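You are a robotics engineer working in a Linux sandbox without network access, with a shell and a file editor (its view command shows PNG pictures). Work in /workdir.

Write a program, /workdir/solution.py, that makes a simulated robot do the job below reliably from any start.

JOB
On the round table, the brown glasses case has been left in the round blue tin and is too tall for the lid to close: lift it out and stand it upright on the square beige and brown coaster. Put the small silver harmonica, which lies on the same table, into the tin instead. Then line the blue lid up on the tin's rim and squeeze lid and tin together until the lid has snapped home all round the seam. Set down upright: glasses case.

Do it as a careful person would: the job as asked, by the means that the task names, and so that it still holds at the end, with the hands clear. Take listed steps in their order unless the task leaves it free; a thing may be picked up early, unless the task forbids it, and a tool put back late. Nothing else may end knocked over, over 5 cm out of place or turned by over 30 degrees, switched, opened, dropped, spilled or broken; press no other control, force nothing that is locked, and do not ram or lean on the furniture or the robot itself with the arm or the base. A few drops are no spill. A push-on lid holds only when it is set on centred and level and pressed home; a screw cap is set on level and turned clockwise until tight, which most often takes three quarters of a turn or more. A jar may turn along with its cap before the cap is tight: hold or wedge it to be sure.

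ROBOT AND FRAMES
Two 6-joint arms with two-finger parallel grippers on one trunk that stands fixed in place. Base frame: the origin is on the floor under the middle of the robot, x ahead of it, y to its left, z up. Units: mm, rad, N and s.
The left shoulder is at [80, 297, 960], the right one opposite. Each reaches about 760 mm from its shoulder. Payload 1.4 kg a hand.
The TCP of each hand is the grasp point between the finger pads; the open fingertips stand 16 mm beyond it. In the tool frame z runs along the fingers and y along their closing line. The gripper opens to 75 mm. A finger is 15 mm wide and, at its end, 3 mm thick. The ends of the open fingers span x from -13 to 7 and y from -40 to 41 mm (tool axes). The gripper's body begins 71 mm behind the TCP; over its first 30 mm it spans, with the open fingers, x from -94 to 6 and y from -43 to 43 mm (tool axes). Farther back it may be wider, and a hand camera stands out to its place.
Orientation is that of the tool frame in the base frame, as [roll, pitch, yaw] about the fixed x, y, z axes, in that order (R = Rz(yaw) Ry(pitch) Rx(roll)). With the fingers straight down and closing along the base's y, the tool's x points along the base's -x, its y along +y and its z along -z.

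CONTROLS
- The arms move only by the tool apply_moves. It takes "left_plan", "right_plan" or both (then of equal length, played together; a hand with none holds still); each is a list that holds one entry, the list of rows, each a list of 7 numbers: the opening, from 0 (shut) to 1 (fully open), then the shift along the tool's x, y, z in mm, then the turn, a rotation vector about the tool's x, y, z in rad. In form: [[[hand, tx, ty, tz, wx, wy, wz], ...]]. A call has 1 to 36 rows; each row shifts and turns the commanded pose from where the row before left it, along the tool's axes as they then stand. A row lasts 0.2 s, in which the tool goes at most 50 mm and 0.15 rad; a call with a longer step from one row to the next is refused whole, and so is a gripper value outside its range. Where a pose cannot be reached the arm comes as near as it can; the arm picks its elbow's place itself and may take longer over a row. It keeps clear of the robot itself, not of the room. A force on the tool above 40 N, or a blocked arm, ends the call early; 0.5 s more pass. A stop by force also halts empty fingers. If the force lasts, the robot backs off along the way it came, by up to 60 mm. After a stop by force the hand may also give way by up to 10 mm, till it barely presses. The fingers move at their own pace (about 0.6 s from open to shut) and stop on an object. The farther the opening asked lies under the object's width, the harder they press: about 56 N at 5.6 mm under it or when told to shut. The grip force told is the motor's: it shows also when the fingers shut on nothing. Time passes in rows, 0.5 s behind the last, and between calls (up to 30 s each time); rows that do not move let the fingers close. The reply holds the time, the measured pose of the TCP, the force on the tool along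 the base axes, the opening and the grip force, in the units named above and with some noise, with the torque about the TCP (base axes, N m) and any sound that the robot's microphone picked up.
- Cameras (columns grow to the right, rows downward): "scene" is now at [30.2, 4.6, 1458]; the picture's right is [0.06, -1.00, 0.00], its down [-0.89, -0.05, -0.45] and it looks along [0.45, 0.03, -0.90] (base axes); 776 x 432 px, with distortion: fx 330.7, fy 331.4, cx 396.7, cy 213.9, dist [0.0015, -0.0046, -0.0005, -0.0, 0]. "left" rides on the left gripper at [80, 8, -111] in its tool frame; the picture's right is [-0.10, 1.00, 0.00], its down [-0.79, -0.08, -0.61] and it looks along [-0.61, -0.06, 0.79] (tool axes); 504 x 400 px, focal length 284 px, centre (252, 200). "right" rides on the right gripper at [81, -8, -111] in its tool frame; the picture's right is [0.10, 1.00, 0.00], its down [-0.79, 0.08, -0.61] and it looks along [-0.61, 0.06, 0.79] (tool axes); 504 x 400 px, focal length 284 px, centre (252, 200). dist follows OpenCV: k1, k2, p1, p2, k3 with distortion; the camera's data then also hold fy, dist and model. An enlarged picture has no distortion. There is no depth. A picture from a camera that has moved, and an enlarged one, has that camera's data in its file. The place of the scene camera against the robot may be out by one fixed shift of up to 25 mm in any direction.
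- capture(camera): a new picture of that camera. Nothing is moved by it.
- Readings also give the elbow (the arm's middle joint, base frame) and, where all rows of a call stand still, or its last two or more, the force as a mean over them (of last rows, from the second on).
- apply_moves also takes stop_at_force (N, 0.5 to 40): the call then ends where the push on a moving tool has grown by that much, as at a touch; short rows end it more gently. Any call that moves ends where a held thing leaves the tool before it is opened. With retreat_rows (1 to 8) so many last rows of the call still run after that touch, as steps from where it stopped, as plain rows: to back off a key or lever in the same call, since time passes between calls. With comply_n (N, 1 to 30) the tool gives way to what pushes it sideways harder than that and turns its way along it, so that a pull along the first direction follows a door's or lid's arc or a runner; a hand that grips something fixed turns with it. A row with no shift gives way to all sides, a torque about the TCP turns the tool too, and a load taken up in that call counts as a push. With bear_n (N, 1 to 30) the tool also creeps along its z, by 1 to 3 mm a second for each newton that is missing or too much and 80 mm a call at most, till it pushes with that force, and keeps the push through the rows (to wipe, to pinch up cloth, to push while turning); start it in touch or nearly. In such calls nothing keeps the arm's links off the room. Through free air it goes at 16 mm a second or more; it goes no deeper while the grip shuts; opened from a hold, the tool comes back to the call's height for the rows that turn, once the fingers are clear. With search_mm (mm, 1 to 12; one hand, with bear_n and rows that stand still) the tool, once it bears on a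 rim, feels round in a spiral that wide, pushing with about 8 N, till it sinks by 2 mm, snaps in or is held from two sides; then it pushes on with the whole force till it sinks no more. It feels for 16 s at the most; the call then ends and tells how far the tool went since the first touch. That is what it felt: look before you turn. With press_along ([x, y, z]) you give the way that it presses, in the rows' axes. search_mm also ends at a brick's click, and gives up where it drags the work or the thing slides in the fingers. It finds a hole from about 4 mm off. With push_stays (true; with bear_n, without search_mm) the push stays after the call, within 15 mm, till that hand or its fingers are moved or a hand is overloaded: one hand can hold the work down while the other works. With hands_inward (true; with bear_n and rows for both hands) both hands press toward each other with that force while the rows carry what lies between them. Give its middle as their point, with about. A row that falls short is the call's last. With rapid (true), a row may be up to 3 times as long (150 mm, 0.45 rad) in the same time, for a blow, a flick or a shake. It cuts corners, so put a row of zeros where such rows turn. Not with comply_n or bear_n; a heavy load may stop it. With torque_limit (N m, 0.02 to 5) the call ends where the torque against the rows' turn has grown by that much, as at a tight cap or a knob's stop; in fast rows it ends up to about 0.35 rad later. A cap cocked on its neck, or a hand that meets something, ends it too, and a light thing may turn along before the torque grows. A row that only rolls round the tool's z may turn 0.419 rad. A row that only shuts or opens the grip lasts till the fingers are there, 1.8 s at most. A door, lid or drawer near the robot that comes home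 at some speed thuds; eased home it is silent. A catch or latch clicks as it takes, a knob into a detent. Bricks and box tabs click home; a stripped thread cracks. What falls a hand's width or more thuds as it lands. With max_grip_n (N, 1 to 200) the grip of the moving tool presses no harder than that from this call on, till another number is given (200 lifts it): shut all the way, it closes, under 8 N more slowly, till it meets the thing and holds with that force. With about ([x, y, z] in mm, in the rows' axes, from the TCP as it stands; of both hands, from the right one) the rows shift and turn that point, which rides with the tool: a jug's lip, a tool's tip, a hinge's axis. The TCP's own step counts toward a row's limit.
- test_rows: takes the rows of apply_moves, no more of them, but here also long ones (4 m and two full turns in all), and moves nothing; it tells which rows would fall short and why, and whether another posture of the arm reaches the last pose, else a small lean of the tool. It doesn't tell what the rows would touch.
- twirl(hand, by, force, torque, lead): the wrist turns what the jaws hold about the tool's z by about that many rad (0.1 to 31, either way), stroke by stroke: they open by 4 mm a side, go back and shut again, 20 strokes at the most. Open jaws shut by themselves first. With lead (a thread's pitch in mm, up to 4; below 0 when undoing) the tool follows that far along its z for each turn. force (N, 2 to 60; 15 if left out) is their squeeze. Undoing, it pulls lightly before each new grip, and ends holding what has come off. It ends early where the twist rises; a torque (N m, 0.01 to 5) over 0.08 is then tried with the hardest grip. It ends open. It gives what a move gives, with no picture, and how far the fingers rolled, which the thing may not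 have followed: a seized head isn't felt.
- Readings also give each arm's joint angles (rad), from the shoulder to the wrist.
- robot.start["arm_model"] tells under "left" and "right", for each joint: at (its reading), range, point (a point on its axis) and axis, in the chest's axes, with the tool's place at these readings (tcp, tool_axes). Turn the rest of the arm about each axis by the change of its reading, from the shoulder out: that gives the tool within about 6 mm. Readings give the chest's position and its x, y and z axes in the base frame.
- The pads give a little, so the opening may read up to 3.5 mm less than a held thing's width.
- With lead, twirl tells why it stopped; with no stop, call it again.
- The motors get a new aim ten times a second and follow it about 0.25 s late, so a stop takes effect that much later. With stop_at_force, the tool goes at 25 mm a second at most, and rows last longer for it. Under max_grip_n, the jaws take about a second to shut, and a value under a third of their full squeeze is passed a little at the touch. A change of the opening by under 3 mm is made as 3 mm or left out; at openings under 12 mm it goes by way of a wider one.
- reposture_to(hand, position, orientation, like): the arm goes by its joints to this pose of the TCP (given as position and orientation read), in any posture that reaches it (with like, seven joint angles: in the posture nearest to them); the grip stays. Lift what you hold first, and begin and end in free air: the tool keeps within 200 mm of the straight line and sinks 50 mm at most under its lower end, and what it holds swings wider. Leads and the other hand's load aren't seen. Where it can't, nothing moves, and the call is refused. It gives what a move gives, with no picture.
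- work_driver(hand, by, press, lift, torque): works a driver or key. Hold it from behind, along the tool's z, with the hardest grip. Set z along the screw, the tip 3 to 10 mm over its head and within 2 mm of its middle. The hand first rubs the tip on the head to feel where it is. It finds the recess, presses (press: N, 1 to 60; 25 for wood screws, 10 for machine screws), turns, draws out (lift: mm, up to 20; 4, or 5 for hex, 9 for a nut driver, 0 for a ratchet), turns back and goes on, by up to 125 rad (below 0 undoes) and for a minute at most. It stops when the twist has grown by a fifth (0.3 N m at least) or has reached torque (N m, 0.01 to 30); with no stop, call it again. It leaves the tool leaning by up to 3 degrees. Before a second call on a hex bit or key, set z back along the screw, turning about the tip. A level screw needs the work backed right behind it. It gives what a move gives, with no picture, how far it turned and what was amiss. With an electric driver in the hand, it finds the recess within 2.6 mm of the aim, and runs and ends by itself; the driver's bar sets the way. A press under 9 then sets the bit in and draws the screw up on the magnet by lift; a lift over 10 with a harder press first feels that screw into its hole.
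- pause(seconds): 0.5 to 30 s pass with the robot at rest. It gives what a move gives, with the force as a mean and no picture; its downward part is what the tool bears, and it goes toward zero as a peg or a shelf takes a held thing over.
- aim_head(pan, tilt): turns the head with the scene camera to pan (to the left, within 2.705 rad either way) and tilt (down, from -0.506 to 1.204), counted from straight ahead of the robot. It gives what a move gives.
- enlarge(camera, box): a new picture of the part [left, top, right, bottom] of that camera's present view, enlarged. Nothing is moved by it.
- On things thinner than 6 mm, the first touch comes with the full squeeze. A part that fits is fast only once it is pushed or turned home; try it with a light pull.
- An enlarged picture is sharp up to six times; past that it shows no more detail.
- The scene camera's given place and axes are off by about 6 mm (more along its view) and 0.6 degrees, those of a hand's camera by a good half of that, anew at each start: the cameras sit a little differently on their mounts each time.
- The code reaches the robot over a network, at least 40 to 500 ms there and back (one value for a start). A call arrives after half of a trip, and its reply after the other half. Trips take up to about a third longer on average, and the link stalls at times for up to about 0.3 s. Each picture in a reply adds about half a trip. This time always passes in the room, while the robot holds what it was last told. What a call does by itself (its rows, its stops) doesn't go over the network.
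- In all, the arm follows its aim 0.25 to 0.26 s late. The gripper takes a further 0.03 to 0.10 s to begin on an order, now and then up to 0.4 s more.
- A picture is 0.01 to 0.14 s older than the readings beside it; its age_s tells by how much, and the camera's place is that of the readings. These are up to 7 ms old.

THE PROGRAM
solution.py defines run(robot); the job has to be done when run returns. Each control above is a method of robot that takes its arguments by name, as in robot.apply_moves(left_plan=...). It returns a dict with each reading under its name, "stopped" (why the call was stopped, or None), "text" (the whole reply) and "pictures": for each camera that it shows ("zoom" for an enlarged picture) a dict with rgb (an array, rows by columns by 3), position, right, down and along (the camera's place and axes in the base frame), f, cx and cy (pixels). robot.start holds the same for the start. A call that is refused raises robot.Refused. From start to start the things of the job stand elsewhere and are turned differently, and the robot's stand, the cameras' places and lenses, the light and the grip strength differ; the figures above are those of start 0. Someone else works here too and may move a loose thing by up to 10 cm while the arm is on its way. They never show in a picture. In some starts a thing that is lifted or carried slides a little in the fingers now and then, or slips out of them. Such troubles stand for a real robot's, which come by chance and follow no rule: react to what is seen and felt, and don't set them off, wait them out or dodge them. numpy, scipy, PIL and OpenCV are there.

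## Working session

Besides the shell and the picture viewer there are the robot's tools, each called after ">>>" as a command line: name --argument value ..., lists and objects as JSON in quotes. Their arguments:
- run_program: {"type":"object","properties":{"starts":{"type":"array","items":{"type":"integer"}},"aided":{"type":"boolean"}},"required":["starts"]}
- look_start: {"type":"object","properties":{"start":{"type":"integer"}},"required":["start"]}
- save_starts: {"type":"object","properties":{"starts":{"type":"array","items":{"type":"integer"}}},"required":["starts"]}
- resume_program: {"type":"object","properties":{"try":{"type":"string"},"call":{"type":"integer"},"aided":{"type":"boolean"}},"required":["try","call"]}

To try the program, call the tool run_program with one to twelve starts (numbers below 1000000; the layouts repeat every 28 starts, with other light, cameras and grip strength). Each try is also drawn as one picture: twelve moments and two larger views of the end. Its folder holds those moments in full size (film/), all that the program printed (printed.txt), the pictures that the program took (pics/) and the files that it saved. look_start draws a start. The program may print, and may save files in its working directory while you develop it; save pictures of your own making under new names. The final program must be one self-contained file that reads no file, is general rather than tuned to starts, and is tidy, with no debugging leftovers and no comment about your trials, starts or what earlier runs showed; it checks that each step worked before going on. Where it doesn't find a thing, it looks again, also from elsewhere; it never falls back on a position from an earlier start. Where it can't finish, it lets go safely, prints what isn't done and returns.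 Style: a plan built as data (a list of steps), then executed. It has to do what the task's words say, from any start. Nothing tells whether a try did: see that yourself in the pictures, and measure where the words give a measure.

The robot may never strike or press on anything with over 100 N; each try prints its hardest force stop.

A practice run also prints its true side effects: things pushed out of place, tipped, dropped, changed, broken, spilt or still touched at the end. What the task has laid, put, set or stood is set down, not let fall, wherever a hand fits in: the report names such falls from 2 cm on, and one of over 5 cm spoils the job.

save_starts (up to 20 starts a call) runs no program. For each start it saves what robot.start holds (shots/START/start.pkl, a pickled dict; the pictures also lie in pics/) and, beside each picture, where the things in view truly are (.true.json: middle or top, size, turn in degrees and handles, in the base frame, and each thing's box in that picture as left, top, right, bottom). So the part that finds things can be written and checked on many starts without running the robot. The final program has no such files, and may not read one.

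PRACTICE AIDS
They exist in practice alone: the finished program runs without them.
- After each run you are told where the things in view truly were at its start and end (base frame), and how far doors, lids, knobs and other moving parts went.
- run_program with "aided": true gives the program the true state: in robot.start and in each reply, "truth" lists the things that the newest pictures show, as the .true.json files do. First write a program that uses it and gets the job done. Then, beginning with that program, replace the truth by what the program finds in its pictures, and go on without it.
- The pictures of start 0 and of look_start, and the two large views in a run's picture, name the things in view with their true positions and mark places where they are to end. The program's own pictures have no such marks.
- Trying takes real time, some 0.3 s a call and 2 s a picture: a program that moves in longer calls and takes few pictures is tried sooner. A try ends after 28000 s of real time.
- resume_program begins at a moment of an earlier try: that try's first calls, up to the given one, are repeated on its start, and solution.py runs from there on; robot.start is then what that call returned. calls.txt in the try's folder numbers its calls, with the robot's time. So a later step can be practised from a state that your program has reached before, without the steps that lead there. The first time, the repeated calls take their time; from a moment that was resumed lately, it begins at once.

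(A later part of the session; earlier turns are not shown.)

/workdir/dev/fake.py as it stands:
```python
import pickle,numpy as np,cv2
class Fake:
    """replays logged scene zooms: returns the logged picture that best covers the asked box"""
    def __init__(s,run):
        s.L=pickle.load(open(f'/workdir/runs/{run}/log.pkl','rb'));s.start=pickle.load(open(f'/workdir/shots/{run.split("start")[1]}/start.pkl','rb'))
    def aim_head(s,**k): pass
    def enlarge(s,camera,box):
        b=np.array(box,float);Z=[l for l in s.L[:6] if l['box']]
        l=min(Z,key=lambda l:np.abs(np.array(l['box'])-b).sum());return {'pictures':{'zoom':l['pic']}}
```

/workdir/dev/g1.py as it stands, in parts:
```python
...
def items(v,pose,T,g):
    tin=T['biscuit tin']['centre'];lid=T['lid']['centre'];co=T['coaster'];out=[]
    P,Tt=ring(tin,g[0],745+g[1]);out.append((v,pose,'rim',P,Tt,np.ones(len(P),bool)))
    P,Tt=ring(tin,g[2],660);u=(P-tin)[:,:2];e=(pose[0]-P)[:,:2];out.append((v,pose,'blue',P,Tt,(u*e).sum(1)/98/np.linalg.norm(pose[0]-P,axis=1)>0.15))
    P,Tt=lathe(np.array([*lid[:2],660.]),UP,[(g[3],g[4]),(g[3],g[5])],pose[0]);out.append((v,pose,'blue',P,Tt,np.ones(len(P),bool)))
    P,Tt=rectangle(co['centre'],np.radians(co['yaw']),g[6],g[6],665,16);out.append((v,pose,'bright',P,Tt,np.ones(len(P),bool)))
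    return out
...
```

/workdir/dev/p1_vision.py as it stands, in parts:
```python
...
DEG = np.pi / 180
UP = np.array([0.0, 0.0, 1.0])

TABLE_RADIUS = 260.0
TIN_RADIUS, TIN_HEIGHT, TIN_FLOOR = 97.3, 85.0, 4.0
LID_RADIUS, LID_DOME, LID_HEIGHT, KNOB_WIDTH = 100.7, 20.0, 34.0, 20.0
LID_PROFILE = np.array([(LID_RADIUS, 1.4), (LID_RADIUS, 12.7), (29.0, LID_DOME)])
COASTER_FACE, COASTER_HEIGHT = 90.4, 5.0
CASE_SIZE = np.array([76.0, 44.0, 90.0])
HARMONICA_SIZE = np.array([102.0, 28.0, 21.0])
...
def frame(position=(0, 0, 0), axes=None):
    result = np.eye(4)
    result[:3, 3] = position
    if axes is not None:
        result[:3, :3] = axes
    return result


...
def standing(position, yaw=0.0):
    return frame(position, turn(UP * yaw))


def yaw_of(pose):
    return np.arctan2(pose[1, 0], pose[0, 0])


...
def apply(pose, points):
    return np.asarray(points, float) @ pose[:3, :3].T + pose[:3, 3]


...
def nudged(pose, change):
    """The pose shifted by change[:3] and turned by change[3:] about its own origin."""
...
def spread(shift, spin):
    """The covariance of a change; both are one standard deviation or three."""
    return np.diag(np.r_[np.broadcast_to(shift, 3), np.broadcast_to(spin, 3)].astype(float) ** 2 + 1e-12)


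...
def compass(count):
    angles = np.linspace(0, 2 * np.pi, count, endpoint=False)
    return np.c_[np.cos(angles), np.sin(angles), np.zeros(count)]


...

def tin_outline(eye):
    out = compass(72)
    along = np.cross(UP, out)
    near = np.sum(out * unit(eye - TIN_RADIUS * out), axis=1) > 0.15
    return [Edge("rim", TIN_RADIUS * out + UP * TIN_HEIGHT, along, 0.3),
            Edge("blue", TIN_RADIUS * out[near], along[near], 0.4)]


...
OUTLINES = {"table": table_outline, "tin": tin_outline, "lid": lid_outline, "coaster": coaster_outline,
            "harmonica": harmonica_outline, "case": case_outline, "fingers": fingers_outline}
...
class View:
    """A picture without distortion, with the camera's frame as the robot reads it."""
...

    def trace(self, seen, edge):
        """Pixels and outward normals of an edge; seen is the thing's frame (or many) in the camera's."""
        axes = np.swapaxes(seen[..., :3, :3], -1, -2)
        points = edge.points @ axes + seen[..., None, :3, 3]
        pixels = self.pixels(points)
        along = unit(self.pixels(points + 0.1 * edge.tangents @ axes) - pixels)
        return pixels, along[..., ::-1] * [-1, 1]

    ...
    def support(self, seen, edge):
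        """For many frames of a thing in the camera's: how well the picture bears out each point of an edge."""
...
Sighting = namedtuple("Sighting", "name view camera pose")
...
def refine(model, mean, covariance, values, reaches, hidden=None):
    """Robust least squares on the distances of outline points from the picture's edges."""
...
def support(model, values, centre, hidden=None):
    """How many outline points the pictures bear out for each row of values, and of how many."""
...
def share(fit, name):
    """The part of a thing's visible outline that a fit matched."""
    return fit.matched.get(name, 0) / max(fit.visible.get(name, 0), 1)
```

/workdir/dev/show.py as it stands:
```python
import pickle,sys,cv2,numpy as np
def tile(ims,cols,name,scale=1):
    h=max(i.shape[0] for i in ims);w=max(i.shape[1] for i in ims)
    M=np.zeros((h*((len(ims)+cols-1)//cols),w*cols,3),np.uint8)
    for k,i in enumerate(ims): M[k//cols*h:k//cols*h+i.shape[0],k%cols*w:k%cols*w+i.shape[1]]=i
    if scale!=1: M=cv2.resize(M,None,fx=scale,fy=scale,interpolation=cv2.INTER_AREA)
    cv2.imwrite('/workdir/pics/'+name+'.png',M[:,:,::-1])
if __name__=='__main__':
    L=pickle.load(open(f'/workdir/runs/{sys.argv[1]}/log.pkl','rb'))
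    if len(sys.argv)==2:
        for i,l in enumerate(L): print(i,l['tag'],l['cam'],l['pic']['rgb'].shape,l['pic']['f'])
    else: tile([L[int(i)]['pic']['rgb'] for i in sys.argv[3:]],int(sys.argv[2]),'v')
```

```bash
cd /workdir/dev
cat > t2.py <<'E'
exec(open('p1_vision.py').read()+open('p2_scene.py').read())
import glob
from fake import Fake
from show import tile
ims=[]
for s in (2,5,19,9):
    r=Fake(f'005_start{s}');v=View(r.L[1]['pic'])
    b=cv2.medianBlur(v.channels['blue'],5);g=cv2.medianBlur(v.channels['brown'],5)
    ims+=[v.rgb[:,170:610],cv2.applyColorMap(np.clip((b+0.8)*180,0,255).astype(np.uint8),cv2.COLORMAP_JET)[:,170:610,::-1]]
tile(ims,4,'v',0.8)
E
python3 t2.py
```

```text
(no output)
```

View /workdir/pics/v.png

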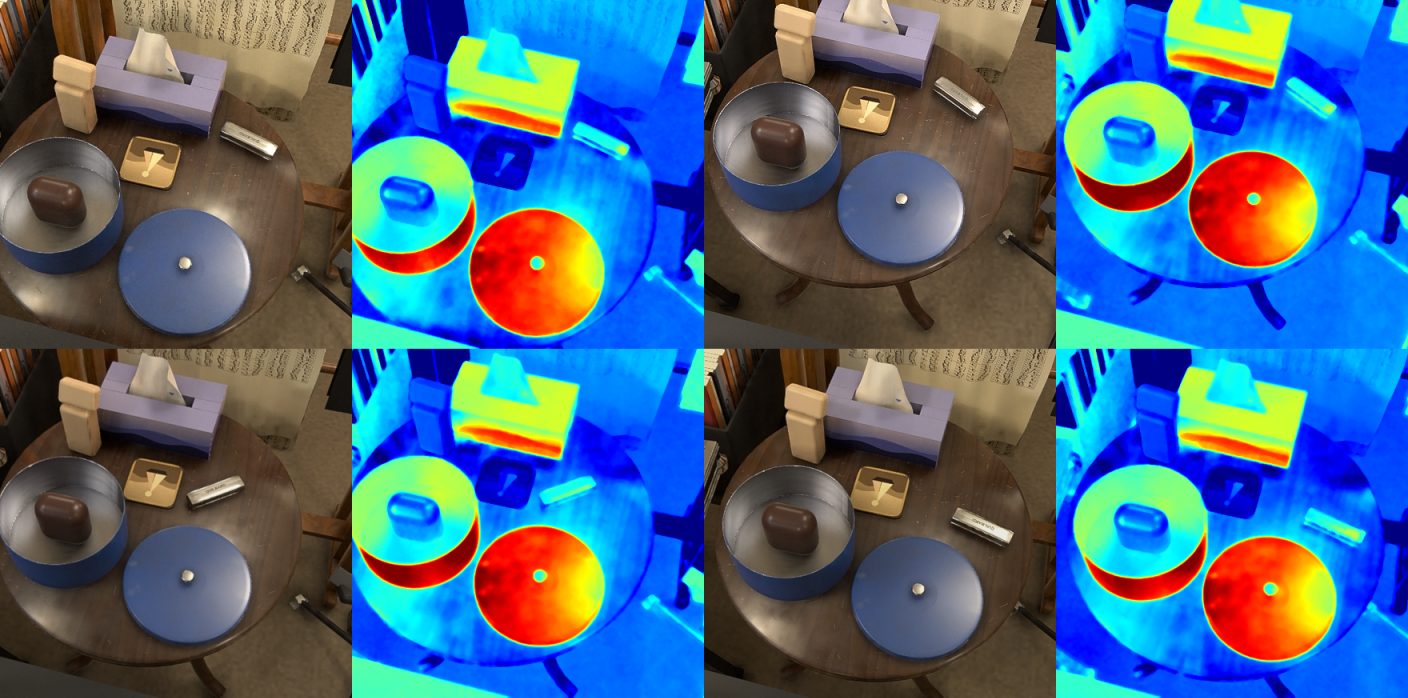

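```bash
cd /workdir/dev; python3 - <<'E'
import pickle
L=pickle.load(open('../runs/007_start1/log.pkl','rb'))
print({k:v for k,v in L[32][2].items() if not k.startswith(('left','right','text','chest'))}); print(L[32][2]['text'][-200:]); print(L[33][2]['text'])
E
cat > p2_scene.py <<'E'


# ---------------------------------------------------------------------------- the table

# Half the width that a close look takes in, the turn after which a thing looks the same,
# and the part of its outline that has to be matched.
Look = namedtuple("Look", "reach symmetry proof")
LOOKS = {"table": Look(300, 0, 0.4), "lid": Look(120, 0, 0.6), "tin": Look(130, 0, 0.6),
         "coaster": Look(90, np.pi / 2, 0.55), "case": Look(100, np.pi, 0.5), "harmonica": Look(90, np.pi, 0.55)}
THINGS = ("lid", "tin", "coaster", "case", "harmonica")
CLUTTER_HEIGHT = 150.0


def box_corners(size):
    return np.array([(x, y, z) for x in (-0.5, 0.5) for y in (-0.5, 0.5) for z in (0, 1)]) * size


def drum(radius, height):
    return np.vstack([radius * compass(36), radius * compass(36) + UP * height])


SOLIDS = {"table": drum(TABLE_RADIUS - 8, 0), "lid": drum(LID_RADIUS, LID_SKIRT), "tin": drum(TIN_RADIUS, TIN_HEIGHT),
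          "coaster": box_corners([94, 94, COASTER_HEIGHT]), "case": box_corners(CASE_SIZE),
          "harmonica": box_corners(HARMONICA_SIZE)}


def behind_cylinder(eye, points, foot, radius, height, hollow=False):
    """Which points an upright cylinder (or only its wall) hides from the eye."""
    rays = eye - points
    start = points[:, :2] - foot[:2]
    a, b = np.sum(rays[:, :2] ** 2, axis=1) + 1e-9, np.sum(start * rays[:, :2], axis=1)
    root = b ** 2 - a * (np.sum(start ** 2, axis=1) - radius ** 2)
    enter, leave = ((-b + sign * np.sqrt(np.maximum(root, 0))) / a for sign in (-1, 1))
    first = np.where(enter > 0, enter, leave if hollow else 0)
    low, high = (points[:, 2] + part * rays[:, 2] - foot[2] for part in (first, leave))
    return (root > 0) & (leave > 0) & (first < 1) & (low < height) & (high > 0)


def outside(*excesses):
    """The signed distance from a solid, given by how far a point exceeds each of its bounds."""
    excesses = np.array(excesses)
    return norm(np.maximum(excesses, 0), axis=0) + np.minimum(excesses.max(0), 0)


class Table:
    """Where the things are, as seen by the head camera."""

    def __init__(self, robot):
        self.robot = robot
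        self.lens = robot.start["pictures"]["scene"]
        self.camera = None
        self.poses = {}
        self.overview, self.free_width = None, None

    @property
    def level(self):
        return self.poses["table"][2, 3]

    def place(self, name):
        return self.poses[name][:3, 3].copy()

    def near(self, name, other, distance):
        return name in self.poses and other in self.poses and norm(FLAT * (self.place(name) - self.place(other))) < distance

    # -------- what is in the way

    def hidden(self, sighting, points):
        """Which points of a sighted thing lie behind another thing, or are blue against the blue tin."""
        eye = sighting.camera[:3, 3]
        result = np.zeros(len(points), bool)
        for name, radius, height in (("tin", TIN_RADIUS + 1, TIN_HEIGHT + 1), ("case", 34, 88), ("lid", LID_RADIUS, 15)):
            if name in self.poses and name != sighting.name:
                result |= behind_cylinder(eye, points, self.place(name), radius, height, hollow=name == "tin")
        if sighting.name == "lid" and "tin" in self.poses:
            foot = self.place("tin")
            beyond = eye + (points - eye) * ((foot[2] - eye[2]) / (points[:, 2:] - eye[2]))
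            result |= behind_cylinder(eye, beyond, foot, TIN_RADIUS + 2, TIN_HEIGHT + 1, hollow=True)
        return result

    def map_clutter(self):
        """Mark what is neither a known thing nor of the table's colour, glare allowed for."""
        view = self.overview
        masks = {name: view.mask(apply(inv(self.camera) @ pose, SOLIDS[name]), 4) for name, pose in self.poses.items()}
        top = masks.pop("table")
        known = np.any(list(masks.values()), axis=0)
        tint, light = (cv2.medianBlur(view.channels[name], 5) for name in ("blue", "light"))
        tint, light = (values - np.median(values[top & ~known]) for values in (tint, light))
        odd = ((tint > 0.38) | ((light > 0.7) & (tint < 0.05))) & ~known
        odd = cv2.morphologyEx(odd.astype(np.uint8), cv2.MORPH_OPEN, np.ones((11, 11)))
        pixel = norm(self.place("table") - self.camera[:3, 3]) / view.focal
        self.free_width = pixel * (cv2.distanceTransform(1 - odd, cv2.DIST_L2, 3) - cv2.distanceTransform(odd, cv2.DIST_L2, 3))

    def clutter_distance(self, points):
        """Clutter stands on the table, so it shows both at a point in it and at the foot of that point."""
        widths = []
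        for spots in (points, points * FLAT + UP * self.level):
            pixels = np.clip(self.overview.pixels(apply(inv(self.camera), spots)), 0, self.overview.size - 1).astype(int)
            widths.append(self.free_width[pixels[..., 1], pixels[..., 0]])
        local = points - self.place("table")
        return np.max(widths + [norm(local[..., :2], axis=-1) - TABLE_RADIUS, local[..., 2] - CLUTTER_HEIGHT], axis=0)

    def clearance(self, points, without=()):
        """How far points are from the surfaces that things lie on, and from whatever stands up from them."""
        below, beside = [points[..., 2] - self.level], [self.clutter_distance(points)]
        for name in set(self.poses) - {"table", *without}:
            x, y, z = np.moveaxis(apply(inv(self.poses[name]), points), -1, 0)
            radius = np.hypot(x, y)
            if name == "tin":
                below.append(outside(radius - TIN_RADIUS, z - TIN_FLOOR))
                beside.append(outside(np.abs(radius - TIN_RADIUS) - 1, z - TIN_HEIGHT))
            elif name == "lid":
                below.append(outside(radius - LID_RADIUS, z - dome_height(radius)))
                beside.append(outside(radius - KNOB_WIDTH / 2, z - LID_HEIGHT))
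            else:
                length, width, height = SOLIDS[name].max(0)
                (below if name == "coaster" else beside).append(outside(np.abs(x) - length, np.abs(y) - width, z - height))
        return np.min(below, axis=0), np.min(beside, axis=0)

    # -------- finding things

    def picture(self, middle, reach):
        """An enlarged picture from the head camera of what lies within reach of middle."""
        x, y, depth = apply(inv(self.camera), middle)
        centre = np.array([self.lens["cx"], self.lens["cy"]]) + self.lens["f"] * np.array([x, y]) / depth
        half = self.lens["f"] * reach / depth
        size = self.lens["rgb"].shape[1::-1]
        box = np.r_[np.clip(centre - half, 0, size), np.clip(centre + half, 0, size)]
        return View(self.robot.enlarge(camera="scene", box=[int(v) for v in box])["pictures"]["zoom"])

    def candidates(self, name, view, camera, middle, reach, count=4):
        """The likeliest places of a thing standing on the level of middle, within reach of it."""
        step = 5.0 * norm(middle - camera[:3, 3]) / view.focal
        line = np.arange(-reach, reach + 1, max(step, 4.0))
        shifts = np.array([(x, y) for x in line for y in line if np.hypot(x, y) <= reach])
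        symmetry = LOOKS[name].symmetry
        best, yaws = np.zeros(len(shifts)), np.zeros(len(shifts))
        for yaw in np.arange(0, symmetry or 0.1, 7.5 * DEG):
            pose = standing(middle, yaw)
            seen = np.tile(inv(camera) @ pose, (len(shifts), 1, 1))
            seen[:, :3, 3] += shifts @ camera[:2, :3]
            edges = [edge._replace(points=edge.points[::2], tangents=edge.tangents[::2])
                     for edge in OUTLINES[name](apply(inv(pose), camera[:3, 3])) if len(edge.points)]
            scores = np.hstack([view.support(seen, edge) for edge in edges]).mean(1)
            yaws[scores > best] = yaw
            best = np.maximum(best, scores)
        result = []
        for _ in range(count):
            k = np.argmax(best)
            result.append(standing(middle + np.r_[shifts[k], 0], yaws[k]))
            best[norm(shifts - shifts[k], axis=1) < 25] = -1
        return result

    def best_of(self, name, view, camera, guesses, doubt=None, reaches=(8, 5, 4, 3, 3), hidden=None):
        """Fit a thing from several guesses, by default upright on their level; gives None if none is borne out."""
        if doubt is None:
            doubt = spread(8 * FLAT, UP * (8 * DEG if LOOKS[name].symmetry else 0))
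        best, most = None, 13
        for guess in guesses:
            fit = refine(lambda x: [Sighting(name, view, camera, nudged(guess, x))],
                         np.zeros(6), doubt, np.zeros(6), reaches, hidden or self.hidden)
            if share(fit, name) >= LOOKS[name].proof and fit.matched[name] > most:
                best, most = nudged(guess, fit.values), fit.matched[name]
        return best

    def note(self, name, pose):
        if pose is not None:
            self.poses[name] = pose
        return pose is not None

    def find_table(self, pan, tilt):
        """Find the table by the lid and the tin, and set the head camera's frame square with it."""
        self.robot.aim_head(pan=pan, tilt=tilt)
        width, height = self.lens["rgb"].shape[1::-1]
        box = [int(v) for v in (0.2 * width, 0.15 * height, 0.8 * width, 0.85 * height)]
        view = View(self.robot.enlarge(camera="scene", box=box)["pictures"]["zoom"])
        self.camera, self.poses = view.camera, {}
        eye, ahead = self.camera[:3, 3], self.camera[:3, 2]
        middles = [eye + ahead * (level - eye[2]) / ahead[2] for level in (580, 660, 740)]
        guesses = [guess for middle in middles for guess in self.candidates("lid", view, self.camera, middle, 400, 2)]
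        if not self.note("lid", self.best_of("lid", view, self.camera, guesses, spread(30, 0))):
            return False
        for name, reach in (("tin", 420), ("table", 260)):
            guesses = self.candidates(name, view, self.camera, self.place("lid"), reach)
            if not self.note(name, self.best_of(name, view, self.camera, guesses)):
                return False
        self.square_up()
        return True

    def square_up(self):
        """Correct the camera's frame so that the tin and the lid stand on one level plane."""
        views = {name: self.picture(self.place(name) + 30 * UP, LOOKS[name].reach) for name in ("tin", "lid")}
        poses, pivot = dict(self.poses), frame(self.place("table"))

        def model(x):
            camera = nudged(pivot, x[..., :6]) @ inv(pivot) @ self.camera
            return [Sighting(name, views[name], camera, nudged(poses[name], x[..., 6 * k:6 * k + 6]))
                    for k, name in enumerate(views, 1)]

        doubt = np.r_[np.diag(spread(8 * UP, 0.6 * DEG * FLAT)), np.tile(np.diag(spread(5 * FLAT, 0)), 2)]
        values = refine(model, np.zeros(18), np.diag(doubt), np.zeros(18), (8, 5, 4, 3, 3), self.hidden).values
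        for sighting in model(values):
            self.poses[sighting.name] = sighting.pose
        self.camera = sighting.camera

    def supports(self, name):
        """Where a thing may stand: the middle of each surface and how far that reaches."""
        raised = {"case": [("tin", TIN_FLOOR, 70), ("coaster", COASTER_HEIGHT, 50)],
                  "harmonica": [("tin", TIN_FLOOR, 75), ("lid", LID_DOME - 3, 85)],
                  "lid": [("tin", LID_SEAT, 20)]}.get(name, [])
        return [(self.place("table"), TABLE_RADIUS - 25)] + [
            (self.place(other) + height * UP, reach) for other, height, reach in raised if other in self.poses]

    def level_at(self, name, position):
        """The height of the surface on which a thing at this position stands."""
        levels = [middle[2] for middle, reach in self.supports(name)[1:] if norm((position - middle)[:2]) < reach + 15]
        return max(levels, default=self.level)

    def sweep(self, name, view, camera, hidden=None):
        """Look for a thing all over the table in one view."""
        guesses = [guess for middle, reach in self.supports(name)
                   for guess in self.candidates(name, view, camera, middle, reach)
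                   if abs(self.level_at(name, guess[:3, 3]) - middle[2]) < 1]
        return self.best_of(name, view, camera, guesses, hidden=hidden)

    def confirm(self, name, guess):
        """Take a close look at where a thing should be, and note its pose if it is there."""
        if guess is None:
            return False
        guess = standing(guess[:3, 3] * FLAT + UP * self.level_at(name, guess[:3, 3]), yaw_of(guess))
        view = self.picture(guess[:3, 3] + 30 * UP, LOOKS[name].reach)
        return self.note(name, self.best_of(name, view, self.camera, [guess], reaches=(14, 10, 6, 4, 3, 3)))

    def survey(self, names):
        """Find these things anew; gives the names of those that the head camera does not see."""
        self.overview = self.picture(self.place("table"), LOOKS["table"].reach)
        for name in names:
            if not self.confirm(name, self.poses.pop(name, None)):
                self.confirm(name, self.sweep(name, self.overview, self.camera))
        return [name for name in names if name not in self.poses]
E
python3 - <<'E'
s=open('p1_vision.py').read()
s=s.replace('''UP = np.array([0.0, 0.0, 1.0])
''','''UP = np.array([0.0, 0.0, 1.0])
FLAT = np.array([1.0, 1.0, 0.0])
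''')
s=s.replace('''LID_RADIUS, LID_DOME, LID_HEIGHT, KNOB_WIDTH = 100.7, 20.0, 34.0, 20.0
LID_PROFILE = np.array([(LID_RADIUS, 1.4), (LID_RADIUS, 12.7), (29.0, LID_DOME)])
''','''LID_RADIUS, LID_SKIRT, LID_DOME, LID_HEIGHT, KNOB_WIDTH = 100.7, 12.7, 20.0, 34.0, 20.0
LID_PROFILE = np.array([(LID_RADIUS, 1.4), (LID_RADIUS, LID_SKIRT), (29.0, LID_DOME)])
LID_SEAT = 72.0
''')
s=s.replace('''def tin_outline(eye):''','''def dome_height(radius):
    return np.interp(radius, *LID_PROFILE[:0:-1].T)


def tin_outline(eye):''')
s=s.replace('''    def trace(self, seen, edge):''','''    def mask(self, corners, margin):
        """The pixels that a convex solid covers, given its corners in the camera's frame."""
        mask = np.zeros(self.rgb.shape[:2], np.uint8)
        cv2.fillConvexPoly(mask, cv2.convexHull(self.pixels(corners).astype(np.int32)), 1)
        return cv2.dilate(mask, np.ones((2 * margin + 1,) * 2)) > 0

    def trace(self, seen, edge):''')
open('p1_vision.py','w').write(s)
E
```

```text
{'stopped': None, 'time_s': 65.7, 'head pan, tilt': [0.248, 1.049], 'heard': 'snap', 'pictures': {}}
turn about the tool's z of: [1.571, -2.618]
chest position: [-0.3, -0.1, 959.9]
chest axes: [[1.0, 0.0, 0.0001], [0.0, 1.0, 0.0001], [-0.0001, -0.0001, 1.0]]
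head pan, tilt: [0.248, 1.049]
heard: snap
taken
```

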